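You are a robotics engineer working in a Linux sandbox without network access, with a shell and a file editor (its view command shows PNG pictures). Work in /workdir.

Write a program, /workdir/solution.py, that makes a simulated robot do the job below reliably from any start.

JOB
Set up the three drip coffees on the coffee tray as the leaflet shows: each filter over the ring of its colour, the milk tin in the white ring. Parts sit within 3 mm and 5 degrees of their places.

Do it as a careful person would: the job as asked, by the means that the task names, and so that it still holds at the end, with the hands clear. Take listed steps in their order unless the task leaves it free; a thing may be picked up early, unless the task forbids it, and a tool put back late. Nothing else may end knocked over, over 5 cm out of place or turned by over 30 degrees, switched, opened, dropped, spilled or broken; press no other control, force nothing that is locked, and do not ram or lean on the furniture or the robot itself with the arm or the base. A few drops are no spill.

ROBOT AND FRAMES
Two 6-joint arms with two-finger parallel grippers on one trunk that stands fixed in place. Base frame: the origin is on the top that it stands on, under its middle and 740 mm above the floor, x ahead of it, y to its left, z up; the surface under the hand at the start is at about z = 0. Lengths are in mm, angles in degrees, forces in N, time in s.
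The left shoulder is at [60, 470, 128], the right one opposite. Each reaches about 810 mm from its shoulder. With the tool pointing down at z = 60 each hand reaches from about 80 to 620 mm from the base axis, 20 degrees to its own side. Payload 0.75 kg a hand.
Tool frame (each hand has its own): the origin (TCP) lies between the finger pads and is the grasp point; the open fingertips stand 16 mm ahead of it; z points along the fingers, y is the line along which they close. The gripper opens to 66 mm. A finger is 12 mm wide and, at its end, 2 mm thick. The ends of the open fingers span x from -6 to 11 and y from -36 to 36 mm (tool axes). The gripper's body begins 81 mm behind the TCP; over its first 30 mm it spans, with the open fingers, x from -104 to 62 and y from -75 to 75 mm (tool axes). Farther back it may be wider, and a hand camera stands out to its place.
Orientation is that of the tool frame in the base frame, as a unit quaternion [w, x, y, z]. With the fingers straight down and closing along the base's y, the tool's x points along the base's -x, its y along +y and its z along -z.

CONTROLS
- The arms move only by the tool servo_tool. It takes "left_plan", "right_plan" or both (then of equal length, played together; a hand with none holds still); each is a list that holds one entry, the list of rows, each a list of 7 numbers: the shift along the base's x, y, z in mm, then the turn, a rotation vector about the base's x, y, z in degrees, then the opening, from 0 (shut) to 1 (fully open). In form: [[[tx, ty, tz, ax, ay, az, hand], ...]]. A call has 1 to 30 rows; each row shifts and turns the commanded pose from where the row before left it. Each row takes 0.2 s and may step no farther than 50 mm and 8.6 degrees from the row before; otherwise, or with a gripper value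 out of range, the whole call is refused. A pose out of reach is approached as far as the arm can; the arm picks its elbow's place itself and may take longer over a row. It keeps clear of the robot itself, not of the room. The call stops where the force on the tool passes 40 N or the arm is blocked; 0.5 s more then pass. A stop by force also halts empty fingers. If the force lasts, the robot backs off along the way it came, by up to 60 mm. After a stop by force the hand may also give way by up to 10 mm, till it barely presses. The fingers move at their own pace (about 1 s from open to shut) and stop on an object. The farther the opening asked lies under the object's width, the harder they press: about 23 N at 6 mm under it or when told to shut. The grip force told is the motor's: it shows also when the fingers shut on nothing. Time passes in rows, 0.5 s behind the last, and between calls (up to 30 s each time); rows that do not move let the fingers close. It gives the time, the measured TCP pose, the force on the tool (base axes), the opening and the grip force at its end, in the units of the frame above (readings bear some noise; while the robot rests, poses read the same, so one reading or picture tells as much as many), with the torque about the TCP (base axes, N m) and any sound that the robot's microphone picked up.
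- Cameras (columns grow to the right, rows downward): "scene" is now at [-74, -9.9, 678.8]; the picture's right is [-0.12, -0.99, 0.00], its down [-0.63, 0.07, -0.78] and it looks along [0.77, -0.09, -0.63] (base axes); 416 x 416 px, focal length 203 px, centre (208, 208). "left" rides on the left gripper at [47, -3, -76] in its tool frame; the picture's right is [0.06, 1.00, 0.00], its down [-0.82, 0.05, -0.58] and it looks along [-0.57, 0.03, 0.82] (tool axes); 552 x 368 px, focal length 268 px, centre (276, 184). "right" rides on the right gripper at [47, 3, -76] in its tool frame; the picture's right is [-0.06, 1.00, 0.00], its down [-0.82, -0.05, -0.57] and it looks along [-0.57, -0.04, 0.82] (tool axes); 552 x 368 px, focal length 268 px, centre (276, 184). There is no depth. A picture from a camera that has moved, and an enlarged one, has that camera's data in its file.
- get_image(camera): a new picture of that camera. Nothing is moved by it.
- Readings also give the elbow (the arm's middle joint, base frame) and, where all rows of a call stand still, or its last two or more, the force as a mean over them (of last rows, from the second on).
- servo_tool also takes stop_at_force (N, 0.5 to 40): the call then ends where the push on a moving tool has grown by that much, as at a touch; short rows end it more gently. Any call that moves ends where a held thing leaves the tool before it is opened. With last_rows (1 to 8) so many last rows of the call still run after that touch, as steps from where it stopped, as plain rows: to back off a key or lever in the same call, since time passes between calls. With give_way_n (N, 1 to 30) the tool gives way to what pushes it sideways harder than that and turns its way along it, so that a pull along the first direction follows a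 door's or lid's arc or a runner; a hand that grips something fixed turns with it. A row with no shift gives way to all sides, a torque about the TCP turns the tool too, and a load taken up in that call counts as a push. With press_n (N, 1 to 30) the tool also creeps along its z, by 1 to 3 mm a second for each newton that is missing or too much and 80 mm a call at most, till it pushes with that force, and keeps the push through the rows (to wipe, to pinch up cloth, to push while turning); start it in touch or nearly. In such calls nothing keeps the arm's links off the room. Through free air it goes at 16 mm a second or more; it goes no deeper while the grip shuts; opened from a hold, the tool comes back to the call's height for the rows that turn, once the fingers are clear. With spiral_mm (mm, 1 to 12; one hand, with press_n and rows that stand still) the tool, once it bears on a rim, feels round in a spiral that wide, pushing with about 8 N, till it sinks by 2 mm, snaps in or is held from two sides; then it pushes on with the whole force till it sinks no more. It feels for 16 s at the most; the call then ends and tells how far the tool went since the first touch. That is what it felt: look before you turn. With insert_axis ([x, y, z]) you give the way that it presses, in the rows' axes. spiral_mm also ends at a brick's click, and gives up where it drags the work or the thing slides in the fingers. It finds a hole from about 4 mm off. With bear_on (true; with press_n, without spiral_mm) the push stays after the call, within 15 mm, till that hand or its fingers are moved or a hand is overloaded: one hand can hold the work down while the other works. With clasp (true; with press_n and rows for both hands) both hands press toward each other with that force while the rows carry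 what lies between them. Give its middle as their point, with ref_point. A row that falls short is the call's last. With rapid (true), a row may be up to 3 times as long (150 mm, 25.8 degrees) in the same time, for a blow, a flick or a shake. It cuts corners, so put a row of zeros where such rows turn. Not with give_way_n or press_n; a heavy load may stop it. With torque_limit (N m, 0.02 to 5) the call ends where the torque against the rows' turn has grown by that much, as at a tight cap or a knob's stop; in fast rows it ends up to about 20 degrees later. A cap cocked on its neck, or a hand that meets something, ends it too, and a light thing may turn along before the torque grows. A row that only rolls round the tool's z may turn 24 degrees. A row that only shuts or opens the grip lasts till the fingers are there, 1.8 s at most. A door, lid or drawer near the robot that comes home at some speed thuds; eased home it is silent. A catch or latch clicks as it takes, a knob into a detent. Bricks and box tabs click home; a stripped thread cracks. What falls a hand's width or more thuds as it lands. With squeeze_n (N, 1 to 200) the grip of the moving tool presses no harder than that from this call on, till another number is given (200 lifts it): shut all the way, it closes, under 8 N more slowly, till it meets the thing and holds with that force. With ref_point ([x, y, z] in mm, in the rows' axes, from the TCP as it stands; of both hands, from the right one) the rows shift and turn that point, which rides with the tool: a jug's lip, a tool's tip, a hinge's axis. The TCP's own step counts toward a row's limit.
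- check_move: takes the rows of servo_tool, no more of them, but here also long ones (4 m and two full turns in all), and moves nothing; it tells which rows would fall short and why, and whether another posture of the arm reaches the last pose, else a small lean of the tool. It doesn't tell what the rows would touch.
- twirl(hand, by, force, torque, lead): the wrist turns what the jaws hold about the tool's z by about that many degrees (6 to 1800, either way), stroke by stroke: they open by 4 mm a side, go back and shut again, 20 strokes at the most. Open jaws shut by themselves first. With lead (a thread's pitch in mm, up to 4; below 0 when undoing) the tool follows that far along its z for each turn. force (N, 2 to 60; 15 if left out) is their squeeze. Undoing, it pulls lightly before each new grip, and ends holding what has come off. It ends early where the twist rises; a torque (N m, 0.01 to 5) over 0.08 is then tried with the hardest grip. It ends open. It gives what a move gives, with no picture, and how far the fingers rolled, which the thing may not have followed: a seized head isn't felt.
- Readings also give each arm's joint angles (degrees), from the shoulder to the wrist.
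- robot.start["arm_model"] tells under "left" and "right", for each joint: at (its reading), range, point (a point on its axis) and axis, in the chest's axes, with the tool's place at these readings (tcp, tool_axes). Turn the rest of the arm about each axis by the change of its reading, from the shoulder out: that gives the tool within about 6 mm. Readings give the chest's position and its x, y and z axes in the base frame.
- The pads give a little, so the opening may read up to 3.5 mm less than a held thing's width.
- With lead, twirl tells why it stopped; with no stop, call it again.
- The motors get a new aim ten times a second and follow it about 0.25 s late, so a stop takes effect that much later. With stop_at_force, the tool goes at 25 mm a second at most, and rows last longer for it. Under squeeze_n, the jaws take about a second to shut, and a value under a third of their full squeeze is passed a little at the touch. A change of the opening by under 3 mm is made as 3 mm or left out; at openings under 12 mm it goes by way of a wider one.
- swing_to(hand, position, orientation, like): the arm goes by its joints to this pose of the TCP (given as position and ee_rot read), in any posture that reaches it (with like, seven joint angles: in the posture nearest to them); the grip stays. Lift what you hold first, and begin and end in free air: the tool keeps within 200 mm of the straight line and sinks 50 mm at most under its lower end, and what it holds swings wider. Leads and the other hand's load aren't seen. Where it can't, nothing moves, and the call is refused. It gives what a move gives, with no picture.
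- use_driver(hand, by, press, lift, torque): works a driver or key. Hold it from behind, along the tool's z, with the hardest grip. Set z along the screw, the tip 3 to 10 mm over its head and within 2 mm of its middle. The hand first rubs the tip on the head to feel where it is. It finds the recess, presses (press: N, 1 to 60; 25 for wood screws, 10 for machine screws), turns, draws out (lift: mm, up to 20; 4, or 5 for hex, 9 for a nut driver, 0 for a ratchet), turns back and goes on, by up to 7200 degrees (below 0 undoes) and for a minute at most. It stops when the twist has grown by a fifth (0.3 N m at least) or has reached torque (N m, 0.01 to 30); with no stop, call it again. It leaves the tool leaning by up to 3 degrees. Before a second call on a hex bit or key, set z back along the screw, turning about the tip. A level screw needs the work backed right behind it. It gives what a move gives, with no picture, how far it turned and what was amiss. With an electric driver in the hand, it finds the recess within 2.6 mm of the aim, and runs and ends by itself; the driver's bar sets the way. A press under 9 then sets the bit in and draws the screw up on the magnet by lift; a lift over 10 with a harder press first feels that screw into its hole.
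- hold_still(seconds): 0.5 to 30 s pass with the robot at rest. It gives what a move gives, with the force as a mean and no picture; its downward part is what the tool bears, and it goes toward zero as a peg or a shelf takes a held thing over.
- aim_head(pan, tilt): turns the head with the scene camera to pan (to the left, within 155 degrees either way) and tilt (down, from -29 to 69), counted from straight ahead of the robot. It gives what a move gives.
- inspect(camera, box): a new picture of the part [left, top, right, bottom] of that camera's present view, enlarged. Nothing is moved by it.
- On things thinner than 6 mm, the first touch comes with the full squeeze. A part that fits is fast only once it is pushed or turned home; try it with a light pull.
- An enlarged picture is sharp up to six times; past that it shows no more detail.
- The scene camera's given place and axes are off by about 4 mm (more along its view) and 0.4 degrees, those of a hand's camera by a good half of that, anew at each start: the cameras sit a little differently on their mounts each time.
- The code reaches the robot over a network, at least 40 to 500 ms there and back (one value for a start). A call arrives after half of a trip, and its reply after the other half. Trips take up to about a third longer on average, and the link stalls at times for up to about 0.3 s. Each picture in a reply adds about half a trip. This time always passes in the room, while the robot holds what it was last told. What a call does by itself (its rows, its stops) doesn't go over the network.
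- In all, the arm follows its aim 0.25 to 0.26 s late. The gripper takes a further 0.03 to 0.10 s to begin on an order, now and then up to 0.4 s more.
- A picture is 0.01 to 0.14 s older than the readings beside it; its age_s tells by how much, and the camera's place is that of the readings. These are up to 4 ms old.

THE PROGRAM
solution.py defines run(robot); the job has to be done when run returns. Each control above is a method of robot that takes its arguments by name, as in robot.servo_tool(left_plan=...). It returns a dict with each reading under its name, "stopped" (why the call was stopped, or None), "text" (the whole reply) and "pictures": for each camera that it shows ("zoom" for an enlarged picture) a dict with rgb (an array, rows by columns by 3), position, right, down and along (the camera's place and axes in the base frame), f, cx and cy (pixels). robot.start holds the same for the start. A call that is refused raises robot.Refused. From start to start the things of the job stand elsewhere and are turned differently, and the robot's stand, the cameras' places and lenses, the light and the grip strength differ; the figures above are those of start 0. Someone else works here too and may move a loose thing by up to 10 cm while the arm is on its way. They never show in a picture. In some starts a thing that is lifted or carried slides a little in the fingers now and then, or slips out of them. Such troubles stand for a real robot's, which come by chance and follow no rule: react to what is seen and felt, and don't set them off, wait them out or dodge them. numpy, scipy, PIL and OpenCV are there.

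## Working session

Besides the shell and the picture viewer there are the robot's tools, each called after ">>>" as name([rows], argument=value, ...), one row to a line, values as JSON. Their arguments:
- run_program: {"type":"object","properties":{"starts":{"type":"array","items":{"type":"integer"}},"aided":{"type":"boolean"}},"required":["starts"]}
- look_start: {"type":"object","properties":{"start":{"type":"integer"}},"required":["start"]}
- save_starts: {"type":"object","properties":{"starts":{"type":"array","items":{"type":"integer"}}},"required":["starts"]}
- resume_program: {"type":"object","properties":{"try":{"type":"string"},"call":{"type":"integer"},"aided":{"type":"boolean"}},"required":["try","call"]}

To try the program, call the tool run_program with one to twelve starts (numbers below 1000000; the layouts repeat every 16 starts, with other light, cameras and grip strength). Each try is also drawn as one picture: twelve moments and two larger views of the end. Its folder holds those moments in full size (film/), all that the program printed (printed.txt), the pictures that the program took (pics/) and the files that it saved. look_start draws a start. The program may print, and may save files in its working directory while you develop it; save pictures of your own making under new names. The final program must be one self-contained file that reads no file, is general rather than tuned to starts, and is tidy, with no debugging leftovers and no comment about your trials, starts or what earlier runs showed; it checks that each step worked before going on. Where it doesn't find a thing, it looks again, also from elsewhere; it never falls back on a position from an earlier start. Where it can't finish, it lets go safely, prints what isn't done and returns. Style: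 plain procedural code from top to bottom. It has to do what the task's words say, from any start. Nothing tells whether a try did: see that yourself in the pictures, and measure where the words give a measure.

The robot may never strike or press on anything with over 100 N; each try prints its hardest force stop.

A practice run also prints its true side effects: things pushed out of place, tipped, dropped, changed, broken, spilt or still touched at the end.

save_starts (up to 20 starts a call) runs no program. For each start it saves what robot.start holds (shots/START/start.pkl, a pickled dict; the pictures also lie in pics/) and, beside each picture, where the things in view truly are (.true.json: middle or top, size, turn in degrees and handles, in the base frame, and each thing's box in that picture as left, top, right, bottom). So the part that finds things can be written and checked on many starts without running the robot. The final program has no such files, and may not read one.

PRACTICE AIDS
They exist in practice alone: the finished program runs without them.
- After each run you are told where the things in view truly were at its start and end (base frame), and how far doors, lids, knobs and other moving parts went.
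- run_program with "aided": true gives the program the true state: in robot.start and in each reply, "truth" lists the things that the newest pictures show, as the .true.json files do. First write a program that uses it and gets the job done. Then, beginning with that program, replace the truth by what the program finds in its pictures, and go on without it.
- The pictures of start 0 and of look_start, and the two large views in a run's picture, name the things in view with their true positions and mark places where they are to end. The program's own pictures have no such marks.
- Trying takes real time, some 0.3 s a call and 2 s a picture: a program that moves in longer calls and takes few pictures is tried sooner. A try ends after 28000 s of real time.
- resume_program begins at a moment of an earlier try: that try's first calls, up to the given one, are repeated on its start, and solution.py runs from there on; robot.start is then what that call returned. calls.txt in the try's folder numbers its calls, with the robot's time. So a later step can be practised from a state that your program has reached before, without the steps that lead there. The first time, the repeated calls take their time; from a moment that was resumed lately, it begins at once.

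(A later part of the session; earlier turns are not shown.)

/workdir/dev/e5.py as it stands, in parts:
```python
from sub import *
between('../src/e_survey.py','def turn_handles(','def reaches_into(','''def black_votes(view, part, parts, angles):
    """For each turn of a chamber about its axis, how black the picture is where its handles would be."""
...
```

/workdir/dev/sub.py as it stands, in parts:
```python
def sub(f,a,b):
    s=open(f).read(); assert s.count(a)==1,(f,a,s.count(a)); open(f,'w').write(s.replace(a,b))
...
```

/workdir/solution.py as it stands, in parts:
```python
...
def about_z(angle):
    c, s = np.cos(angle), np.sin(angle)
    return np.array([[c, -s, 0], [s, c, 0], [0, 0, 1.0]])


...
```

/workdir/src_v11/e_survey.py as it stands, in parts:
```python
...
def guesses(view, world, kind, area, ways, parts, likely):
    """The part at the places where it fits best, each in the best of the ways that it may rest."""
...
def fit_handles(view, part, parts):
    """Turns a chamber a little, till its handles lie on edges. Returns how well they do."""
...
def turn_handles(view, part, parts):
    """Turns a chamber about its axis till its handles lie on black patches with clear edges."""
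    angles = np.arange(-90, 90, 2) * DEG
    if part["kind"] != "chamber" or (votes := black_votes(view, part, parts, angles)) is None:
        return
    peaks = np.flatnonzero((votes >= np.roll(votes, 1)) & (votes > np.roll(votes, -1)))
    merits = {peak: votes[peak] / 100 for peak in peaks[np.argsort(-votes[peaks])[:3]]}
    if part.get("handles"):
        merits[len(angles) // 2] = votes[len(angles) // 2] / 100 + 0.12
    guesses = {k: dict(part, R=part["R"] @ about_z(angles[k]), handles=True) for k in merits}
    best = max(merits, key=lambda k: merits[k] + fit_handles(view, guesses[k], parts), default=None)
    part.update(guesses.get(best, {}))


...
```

View /workdir/runs/039_start198/film.png

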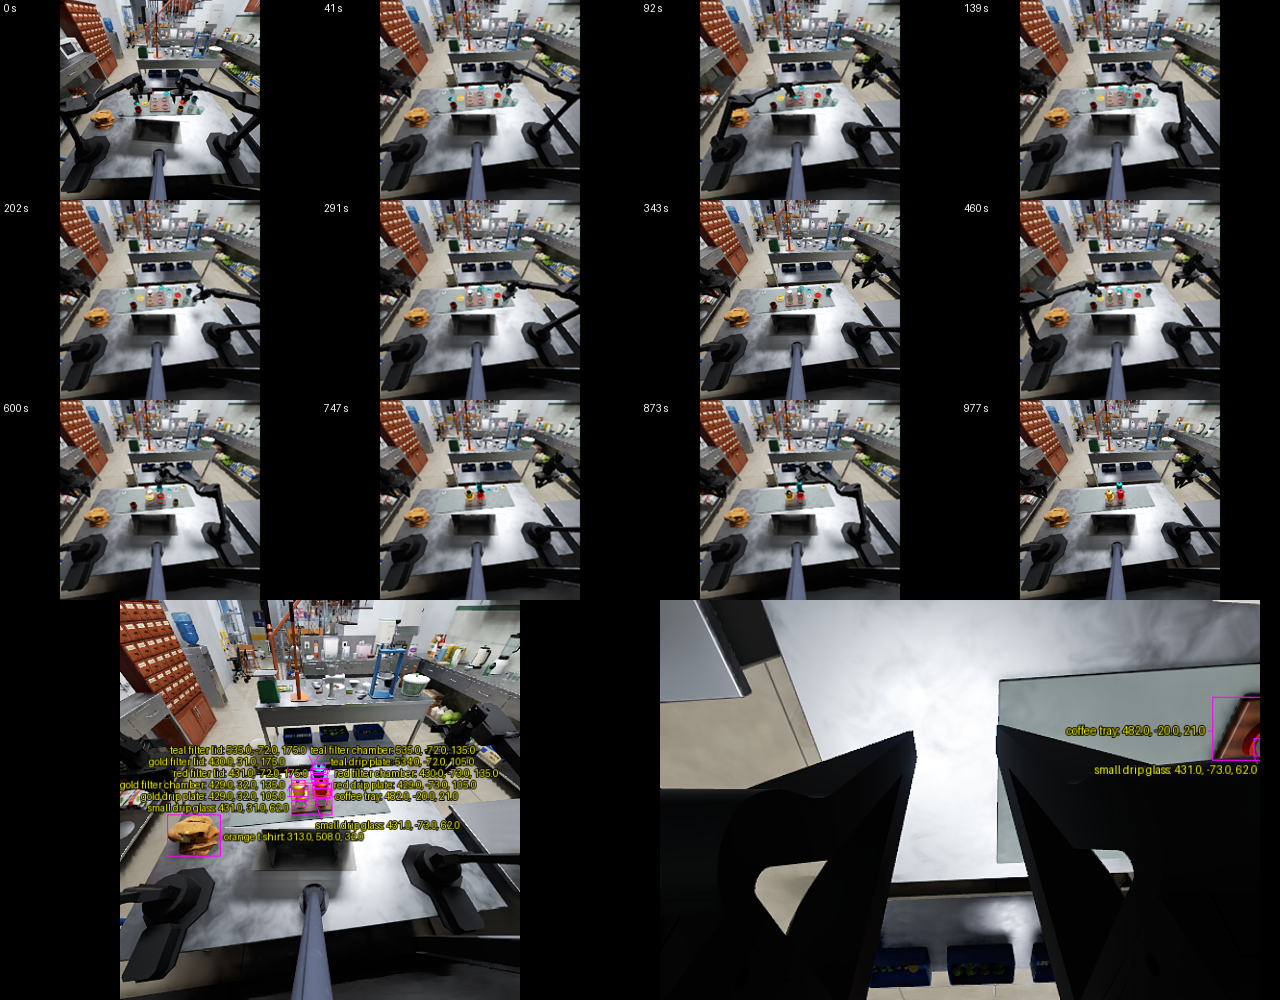

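```bash
cd /workdir/dev; cat > e7.py <<'E'
from sub import *
sub('../src/e_survey.py','''    guesses = {k: dict(part, R=part["R"] @ about_z(angles[k]), handles=True) for k in merits}
    best = max(merits, key=lambda k: merits[k] + fit_handles(view, guesses[k], parts), default=None)
    part.update(guesses.get(best, {}))
''','''    turned = {k: dict(part, R=part["R"] @ about_z(angles[k]), handles=True) for k in merits}
    if turned:
        part.update(turned[max(merits, key=lambda k: merits[k] + fit_handles(view, turned[k], parts))])
''')
E
python e7.py; cd ..; dev/build.sh; python dev/lint.py 105; rm -rf src_v11; cp -r src src_v11; grep -n -i -E "truth|open\(|pickle|debug|start [0-9]|trial|earlier run" solution.py; cat src/a_head.py src/d_arm.py src/g_motion.py
```

```text
built 2603 lines
unused run
dups []
no docstring ['note_reading']
"""Sets up three drip coffees on the coffee tray, in the order of the leaflet.

Every part is a turned shape of known profile. Its outline is fitted to the edges in
the head camera's enlarged pictures and in the hand cameras' pictures. The same fits
tell where a hand truly is and how a part sits in the fingers.
Lengths are in mm; angles are in radians unless a name or a comment says degrees.
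"""
import itertools
from functools import partial

import cv2
import numpy as np
from scipy.optimize import lsq_linear
from scipy.spatial import ConvexHull
from scipy.spatial.transform import Rotation

UP = np.array([0.0, 0.0, 1.0])
DEG = np.pi / 180

# ---------------------------------------------------------------- the arm's geometry

HANDS = ("left", "right")
SHOULDER = {"left": np.array([60.0, 470, 128.1]), "right": np.array([60.0, -470, 128.1])}
UPPER_ARM, FOREARM, WRIST = 305.85, 300.0, 199.8
ELBOW_OFFSET = 11.23 * DEG
LOWEST = np.array([-170, -95, 13, -120, 14, -170]) * DEG
HIGHEST = np.array([170, 69, 165, 120, 120, 170]) * DEG
FULL_OPENING = 66.0
HOME = {"left": np.array([300.0, 430, 300]), "right": np.array([300.0, -470, 300])}


def pointing(azimuth, lean):
    """The tool's axes with the fingers leaning from straight down toward the azimuth."""
    return about_z(azimuth) @ about_y(np.pi - lean)


def forward(hand, q):
    """The tool's position and axes, and each joint's axis and a point on it."""
    heading = about_z(q[0])
    elbow = SHOULDER[hand] + heading @ about_y(q[1] + ELBOW_OFFSET)[:, 2] * UPPER_ARM
    forearm = heading @ about_y(q[1] + q[2])
    wrist = elbow + forearm[:, 2] * FOREARM
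    rolled = forearm @ about_z(q[3])
    axes = rolled @ about_y(q[4]) @ about_z(q[5])
    joint_axes = np.array([UP, heading[:, 1], heading[:, 1], forearm[:, 2], rolled[:, 1], axes[:, 2]])
    joint_points = np.array([SHOULDER[hand], SHOULDER[hand], elbow, wrist, wrist, wrist])
    return wrist + axes[:, 2] * WRIST, axes, joint_axes, joint_points


def inverse(hand, position, axes):
    """The joint angles for a pose of the tool, and the reach that is left over."""
    wrist = position - WRIST * axes[:, 2] - SHOULDER[hand]
    heading, out = np.arctan2(wrist[1], wrist[0]), np.hypot(wrist[0], wrist[1])
    span = np.hypot(out, wrist[2])
    cosine = (span ** 2 - UPPER_ARM ** 2 - FOREARM ** 2) / (2 * UPPER_ARM * FOREARM)
    bend = np.arccos(np.clip(cosine, -1, 1))
    pitch = np.arctan2(out, wrist[2]) - np.arctan2(FOREARM * np.sin(bend),
                                                   UPPER_ARM + FOREARM * np.cos(bend))
    m = (about_z(heading) @ about_y(pitch + bend)).T @ axes
    q = [heading, pitch - ELBOW_OFFSET, bend + ELBOW_OFFSET, np.arctan2(m[1, 2], m[0, 2]),
         np.arccos(np.clip(m[2, 2], -1, 1)), np.arctan2(m[2, 1], -m[2, 0])]
    return np.array(q), UPPER_ARM + FOREARM - span


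def reach_left(hand, pose):
    """How much farther the arm could stretch at this pose; below zero if it can't take it."""
    q, left_over = inverse(hand, *pose)
    return left_over if (q > LOWEST).all() and (q < HIGHEST).all() else min(left_over, -1)


def leaned(hand, pose, spare):
    """The pose, leaning outward as much more as it takes to leave that reach to spare."""
    position, axes = pose
    for _ in range(12):
        q, left_over = inverse(hand, position, axes)
        if left_over > spare:
            break
        axes = turn(about_z(q[0])[:, 1] * (left_over - spare - 0.5) / WRIST) @ axes
    return position, axes


def gravity_torques(hand, q):
    """What the arm's weight asks of each joint, in N m."""
    _, axes, joint_axes, points = forward(hand, q)
    masses = [((points[1] + points[2]) / 2, 0.8), ((points[2] + points[3]) / 2, 0.75),
              (points[3] + 70 * axes[:, 2], 0.8)]
    return np.array([sum(mass * np.cross(UP, middle - points[joint]) @ joint_axes[joint]
                         for middle, mass in masses[first:]) * 9.81e-3
                     for joint, first in enumerate((0, 0, 1, 2, 2, 2))])


def slab(*levels):
    """The corners of a convex block from levels (z, x from, x to, y from, y to)."""
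    return np.array([[x, y, z] for z, x0, x1, y0, y1 in levels
                     for x in (x0, x1) for y in (y0, y1)], float)


def planes_of(corners):
    return np.unique(np.round(ConvexHull(corners).equations, 5), axis=0)


def skin_of(corners, spacing):
    """Points on the side faces and the two ends of a slab."""
    levels = corners.reshape(-1, 2, 2, 3)
    points = []
    for upper, lower in zip(levels, levels[1:]):
        count = int(np.abs(upper - lower).max() / spacing) + 2
        for share in np.linspace(0, 1, count):
            low, high = (upper + share * (lower - upper))[[0, 1], [0, 1]]
            xs, ys = (np.linspace(low[k], high[k], int((high - low)[k] / spacing) + 2) for k in (0, 1))
            points += [[x, y, low[2]] for x in xs for y in ys
                       if share in (0, 1) or x in xs[[0, -1]] or y in ys[[0, -1]]]
    return np.array(points)


# The gripper in its tool frame. The finger is given with its pad at y = 0.
FINGER = slab((16.5, -3, 7.5, 0, 2.5), (-15, -14, 19, 0, 14), (-46, -26, 30, 0, 22),
              (-70, -20, 24, 0, 22))
GRIPPER = [slab((-68, -22, 22, -77, 77), (-95, -22, 22, -77, 77)),
           slab((-92, -46, 22, -22, 22), (-215, -46, 32, -32, 32)),
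           slab((-85, -128, -45, -28, 28), (-132, -128, -45, -28, 28)),
           slab((-71, 20, 50, -12, 12), (-83, 20, 60, -12, 12), (-93, 20, 60, -12, 12))]
FINGER_PLANES = planes_of(FINGER)
GRIPPER_PLANES = [planes_of(corners) for corners in GRIPPER]
FINGER_SKIN = np.vstack([skin_of(FINGER[:8], 6), skin_of(FINGER[4:], 16)])
GRIPPER_SKIN = np.vstack([skin_of(corners, 20) for corners in GRIPPER])
PAD = np.array([[x, 0, 16.5 - depth] for depth in np.arange(0, 20, 0.5)
                for x in np.linspace(-3 - depth / 3, 7.5 + depth / 3, int(21 + depth * 4 / 3))])
# The edges of the open fingers that the hand's camera sees against the background.
FINGER_LINES = np.array([
    [[7.1, -33, 16.7], [-2.7, -33, 16.3]], [[-3.4, -33, 7.6], [-11.6, -33, -40.5]],
    [[8.4, -40.3, 10.2], [19.5, -37, -21.9]], [[7.1, 33, 16.7], [-2.8, 33, 16.4]],
    [[-3.4, 33, 7.6], [-11.6, 33, -40.5]], [[8.3, 40.6, 10.5], [17.4, 38.7, -16.6]]])


def placed_planes(planes, position, axes, margin=0):
    normals = planes[:, :3] @ axes.T
    return np.c_[normals, planes[:, 3] - normals @ position - margin]


def gripper_blocks(pose, opening, margin, with_body):
    """The gripper as convex blocks in the base frame, to tell what it hides."""
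    finger = FINGER_PLANES - np.outer(FINGER_PLANES[:, 1] * opening / 2, [0, 0, 0, 1])
    blocks = [finger, finger * [1, -1, 1, 1]] + (GRIPPER_PLANES if with_body else [])
    return [placed_planes(planes, *pose, margin) for planes in blocks]


# ---------------------------------------------------------------- moving an arm

# The hand lies off its reading by: joint offsets, sag of four joints per N m, shift and
# tilt of the shoulder, shift and tilt of the tool, and a rest that holds only nearby.
ERROR_SIZES = np.r_[np.array([1, 1, 1, 2, 2, 3, 0.3, 0.5, 2, 2]) * DEG, 6, 6, 3, 0.5 * DEG, 0.5 * DEG,
                    0.7, 0.7, 0.7, 0.3 * DEG, 0.3 * DEG, [0.5] * 3, [0.12 * DEG] * 3]
SHOULDER_SHIFT, NEARBY = slice(10, 13), slice(20, 26)
# A joint rests off its command by a sag, and by friction against its last motion.
SAG_PER_TORQUE = np.array([0, -0.18, -0.13, -1.6, -1.0, 0]) * DEG
FRICTION = np.array([0.33, 0.15, 0, 0, 0.1, 0.2]) * DEG
FRICTION_PER_TORQUE = np.array([0, 0.09, 0.135, 0, 0, 0]) * DEG
MOST_LEAD = np.array([0.8, 0.8, 2.0, 0.8, 2.0, 0.8]) * DEG
# The servo takes a row's shift and turn in whole steps of so many millimetres and degrees.
ROW_GRAIN = np.repeat([0.1, 0.01], 3)
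SQUEEZE = 16
NUDGE = 4.0


def new_arm(hand, reply):
    arm = {"hand": hand, "errors": np.zeros(len(ERROR_SIZES)), "spread": np.diag(ERROR_SIZES ** 2),
           "directions": np.zeros(6), "lead": np.zeros(6), "opening": FULL_OPENING, "held": None,
           "looked_from": np.zeros(3)}
    note_reading(arm, reply)
    return arm


def note_reading(arm, reply):
    hand = arm["hand"]
    w, x, y, z = reply[hand + "_ee_rot"]
    axes = Rotation.from_quat([x, y, z, w]).as_matrix()
    arm["read"] = np.array(reply[hand + "_position"], float), axes
    arm["q"] = inverse(hand, *arm["read"])[0]
    arm["width"] = reply[hand + "_opening"]
    arm["posture"] = list(reply[hand + "_joint angles"])


def true_pose(hand, q, errors):
    """Where the tool truly is at these joint readings."""
    sag = np.r_[0, errors[6:10], 0] * gravity_torques(hand, q)
    position, axes = forward(hand, q + errors[:6] + sag)[:2]
    tilt = turn([*errors[13:15], 0])
    position = tilt @ (position + axes @ errors[15:18] - SHOULDER[hand]) + SHOULDER[hand]
    return (position + errors[SHOULDER_SHIFT] + errors[20:23],
            turn(errors[23:]) @ tilt @ axes @ turn([*errors[18:20], 0]))


def pose_of(arm):
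    return true_pose(arm["hand"], arm["q"], arm["errors"])


def twist_between(start, end):
    return np.r_[end[0] - start[0], turn_of(end[1] @ start[1].T)]


def joints_for(arm, pose):
    """The readings at which the tool truly takes the pose; short of reach it leans more."""
    hand, aim = arm["hand"], pose
    for _ in range(3):
        q = inverse(hand, *aim)[0]
        read, true = forward(hand, q), true_pose(hand, q, arm["errors"])
        aim = read[0] + pose[0] - true[0], pose[1] @ true[1].T @ read[1]
    return inverse(hand, *leaned(hand, aim, 2))[0]


def lag_of(arm, q, directions):
    """How far the commands lead the joints when these come in the given directions."""
    torques = gravity_torques(arm["hand"], q)
    return SAG_PER_TORQUE * torques + directions * (FRICTION + FRICTION_PER_TORQUE * np.abs(torques))


def command_for(arm, q, directions):
    command = q + lag_of(arm, q, directions) + arm["lead"]
    command[2] = max(command[2], LOWEST[2])
    return forward(arm["hand"], command)[:2]


def swing(robot, arm, command):
    """Moves the arm by its joints, which also makes its commanded pose known."""
    x, y, z, w = Rotation.from_matrix(command[1]).as_quat().tolist()
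    try:
        note_reading(arm, robot.swing_to(hand=arm["hand"], position=command[0].tolist(),
                                         orientation=[w, x, y, z], like=arm["posture"]))
    except robot.Refused:
        command = command_for(arm, arm["q"], arm["directions"])
    arm["command"] = command


def check_command(robot, arm):
    """Gives the command anew if the arm isn't near it: letting go under a load shifts it."""
    if distance_between(command_for(arm, arm["q"], arm["directions"]), arm["command"]) > 6:
        swing(robot, arm, arm["command"])


def send(robot, arm, commands):
    """Plays commanded poses as rows. Returns whether they ran without a stop."""
    rows = []
    for command in commands:
        twist = twist_between(arm["command"], command) / [1, 1, 1, DEG, DEG, DEG]
        count = int(max(np.linalg.norm(twist[:3]) / 48, np.linalg.norm(twist[3:]) / 8.4)) + 1
        step = np.rint(twist / count / ROW_GRAIN) * ROW_GRAIN
        rows += [[*step.tolist(), arm["opening"] / FULL_OPENING]] * count
        position, axes = arm["command"]
        arm["command"] = position + count * step[:3], turn(count * step[3:] * DEG) @ axes
    for first in range(0, len(rows), 30):
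        plan = {arm["hand"] + "_plan": [rows[first:first + 30]]}
        try:
            reply = robot.servo_tool(**plan, squeeze_n=SQUEEZE)
        except robot.Refused:
            reply = dict(robot.hold_still(seconds=0.5), stopped="refused")
        note_reading(arm, reply)
        if reply["stopped"]:
            arm["directions"], arm["lead"] = np.zeros(6), np.zeros(6)
            swing(robot, arm, command_for(arm, arm["q"], 0))
            return False
    return True


def set_opening(robot, arm, opening):
    arm["opening"] = min(opening, FULL_OPENING)
    return send(robot, arm, [arm["command"]] * 2)


def follow(robot, arm, corners):
    """Takes the tool along straight legs, each begun and ended slowly."""
    pose, q, commands = pose_of(arm), arm["q"], []
    arm["lead"] = np.zeros(6)
    for corner in corners:
        way = distance_between(pose, corner)
        times = np.linspace(0, 1, int(min(27, 2 + way / 40 + 0.7 * np.sqrt(way))) + 1)
        shares = times ** 2 * (3 - 2 * times)
        path = np.array([q] + [joints_for(arm, each)
                               for each in poses_between(arm["hand"], pose, corner, shares[1:])])
        directions = np.clip(np.diff(path, axis=0) / np.diff(shares)[:, None] / (0.04 * DEG), -1, 1)
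        leg = [command_for(arm, q, 0.7 * directions[0])]
        leg += [command_for(arm, each, direction) for each, direction in zip(path[1:], directions)]
        if len(commands) + len(leg) > 29:
            if not send(robot, arm, commands):
                return False
            commands = []
        pose, q, commands = corner, path[-1], commands + leg
        arm["directions"] = directions[-1]
    return send(robot, arm, commands)


def place_of(pose, point):
    return pose[0] + pose[1] @ point


def nudge(robot, arm, shift, axes, point, way):
    """A small step that shifts a point of the tool, and turns the tool toward the axes if it can.

    The wrist makes the fine corrections. The three big joints stick, so they only go on
    in the directions that the way of approach asks of them.
    """
    hand, q, last = arm["hand"], arm["q"], arm["directions"]
    position, read, joint_axes, joint_points = forward(hand, q)
    slopes = np.c_[np.cross(joint_axes, position + read @ point - joint_points), joint_axes].T
    onward = np.linalg.solve(slopes, np.r_[way, 0, 0, 0])
    allowed = np.where(np.abs(onward) > 0.04 * DEG, np.sign(onward), np.rint(last))[:3]
    low = np.r_[np.where(allowed < 0, -1, -1e-6), -1, -1, -1]
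    high = np.r_[np.where(allowed > 0, 1, 1e-6), 1, 1, 1]
    weights = 1 / np.array([0.3, 0.3, 0.6, 1.5 * DEG, 1.5 * DEG, 1.0 * DEG])
    wanted = np.r_[shift, turn_of(axes @ pose_of(arm)[1].T)]
    step = lsq_linear(np.vstack([slopes * weights[:, None], np.eye(6) / (5 * DEG)]),
                      np.r_[wanted * weights, np.zeros(6)], (low, high)).x
    lead = inverse(hand, *arm["command"])[0] - q - lag_of(arm, q, last)
    most = MOST_LEAD + [0, abs(arm["lead"][2]) / 2, 0, 0, 0, 0]
    arm["lead"] = np.clip((arm["lead"] + lead) / 2, -most, most)
    arm["directions"] = np.where(np.abs(step) > 0.02 * DEG, np.sign(step), last)
    return send(robot, arm, [command_for(arm, q + step, arm["directions"])])


def ease_to(robot, arm, pose, point, way, tolerance, gate=0.0):
    """Feeds a point of the tool along the way to where the pose puts it, and mends its aim.

    The gate, so far before the end, is passed only when well aimed. Returns whether the
    point got there, or stuck just short of it and well past the gate.
    """
    waits, pushes, nearest, outside = 0, 0, np.inf, True
    for _ in range(30):
        miss = place_of(pose, point) - place_of(pose_of(arm), point)
        ahead = miss @ way
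        aside = miss - ahead * way
        if ahead < nearest - 1:
            nearest, pushes = ahead, 0
        if outside and ahead < gate:
            waits, outside = 0, False
        advance = np.clip(ahead, 0, NUDGE)
        if ahead < 1.2 and np.linalg.norm(aside) < tolerance + max(0, -ahead - 1) / 2 + waits / 8:
            return True
        if ahead > gate > 0 and np.linalg.norm(aside) > 1.1 + waits / 8:
            advance = min(advance, max(0, ahead - gate - 3))
        waits += advance < 1.2
        pushes += advance / NUDGE / (2 if ahead > gate + 4 > 4 else 1)
        if pushes > 4.5:
            break
        if not nudge(robot, arm, aside + advance * way, pose[1], point, way):
            return False
    return ahead < (min(gate - 2, 4) if gate else 2.5)


def travel(robot, world, arm, pose, anyhow=False):
    """Takes the hand and what it holds to a pose, over the things in between.

    With anyhow, it takes the highest way where no way keeps the usual room.
    """
    hand, held = arm["hand"], arm["held"]
    if held is None:
        check_command(robot, arm)
    start = pose_of(arm)
    load = None if held is None else load_of(held, arm["hold"])
    opening = arm["width"] if held else max(arm["width"], arm["opening"])
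    corners = route(world, hand, start, pose, opening, standing(world, held), load)
    if corners is None:
        if not anyhow:
            return False
        corners = [raised(hand, start, 320, 0), raised(hand, pose, 320, 0), pose]
    ways = [distance_between(a, b) for a, b in zip([start] + corners, corners)]
    return follow(robot, arm, [corner for corner, way in zip(corners[:-1], ways) if way > 1] + [pose])


def park(robot, world, arm):
    """Takes the hand out of the way and out of the head camera's sight."""
    home = HOME[arm["hand"]], pointing(0, 0)
    for _ in range(3):
        if distance_between(pose_of(arm), home) > 50:
            travel(robot, world, arm, home, anyhow=True)
```

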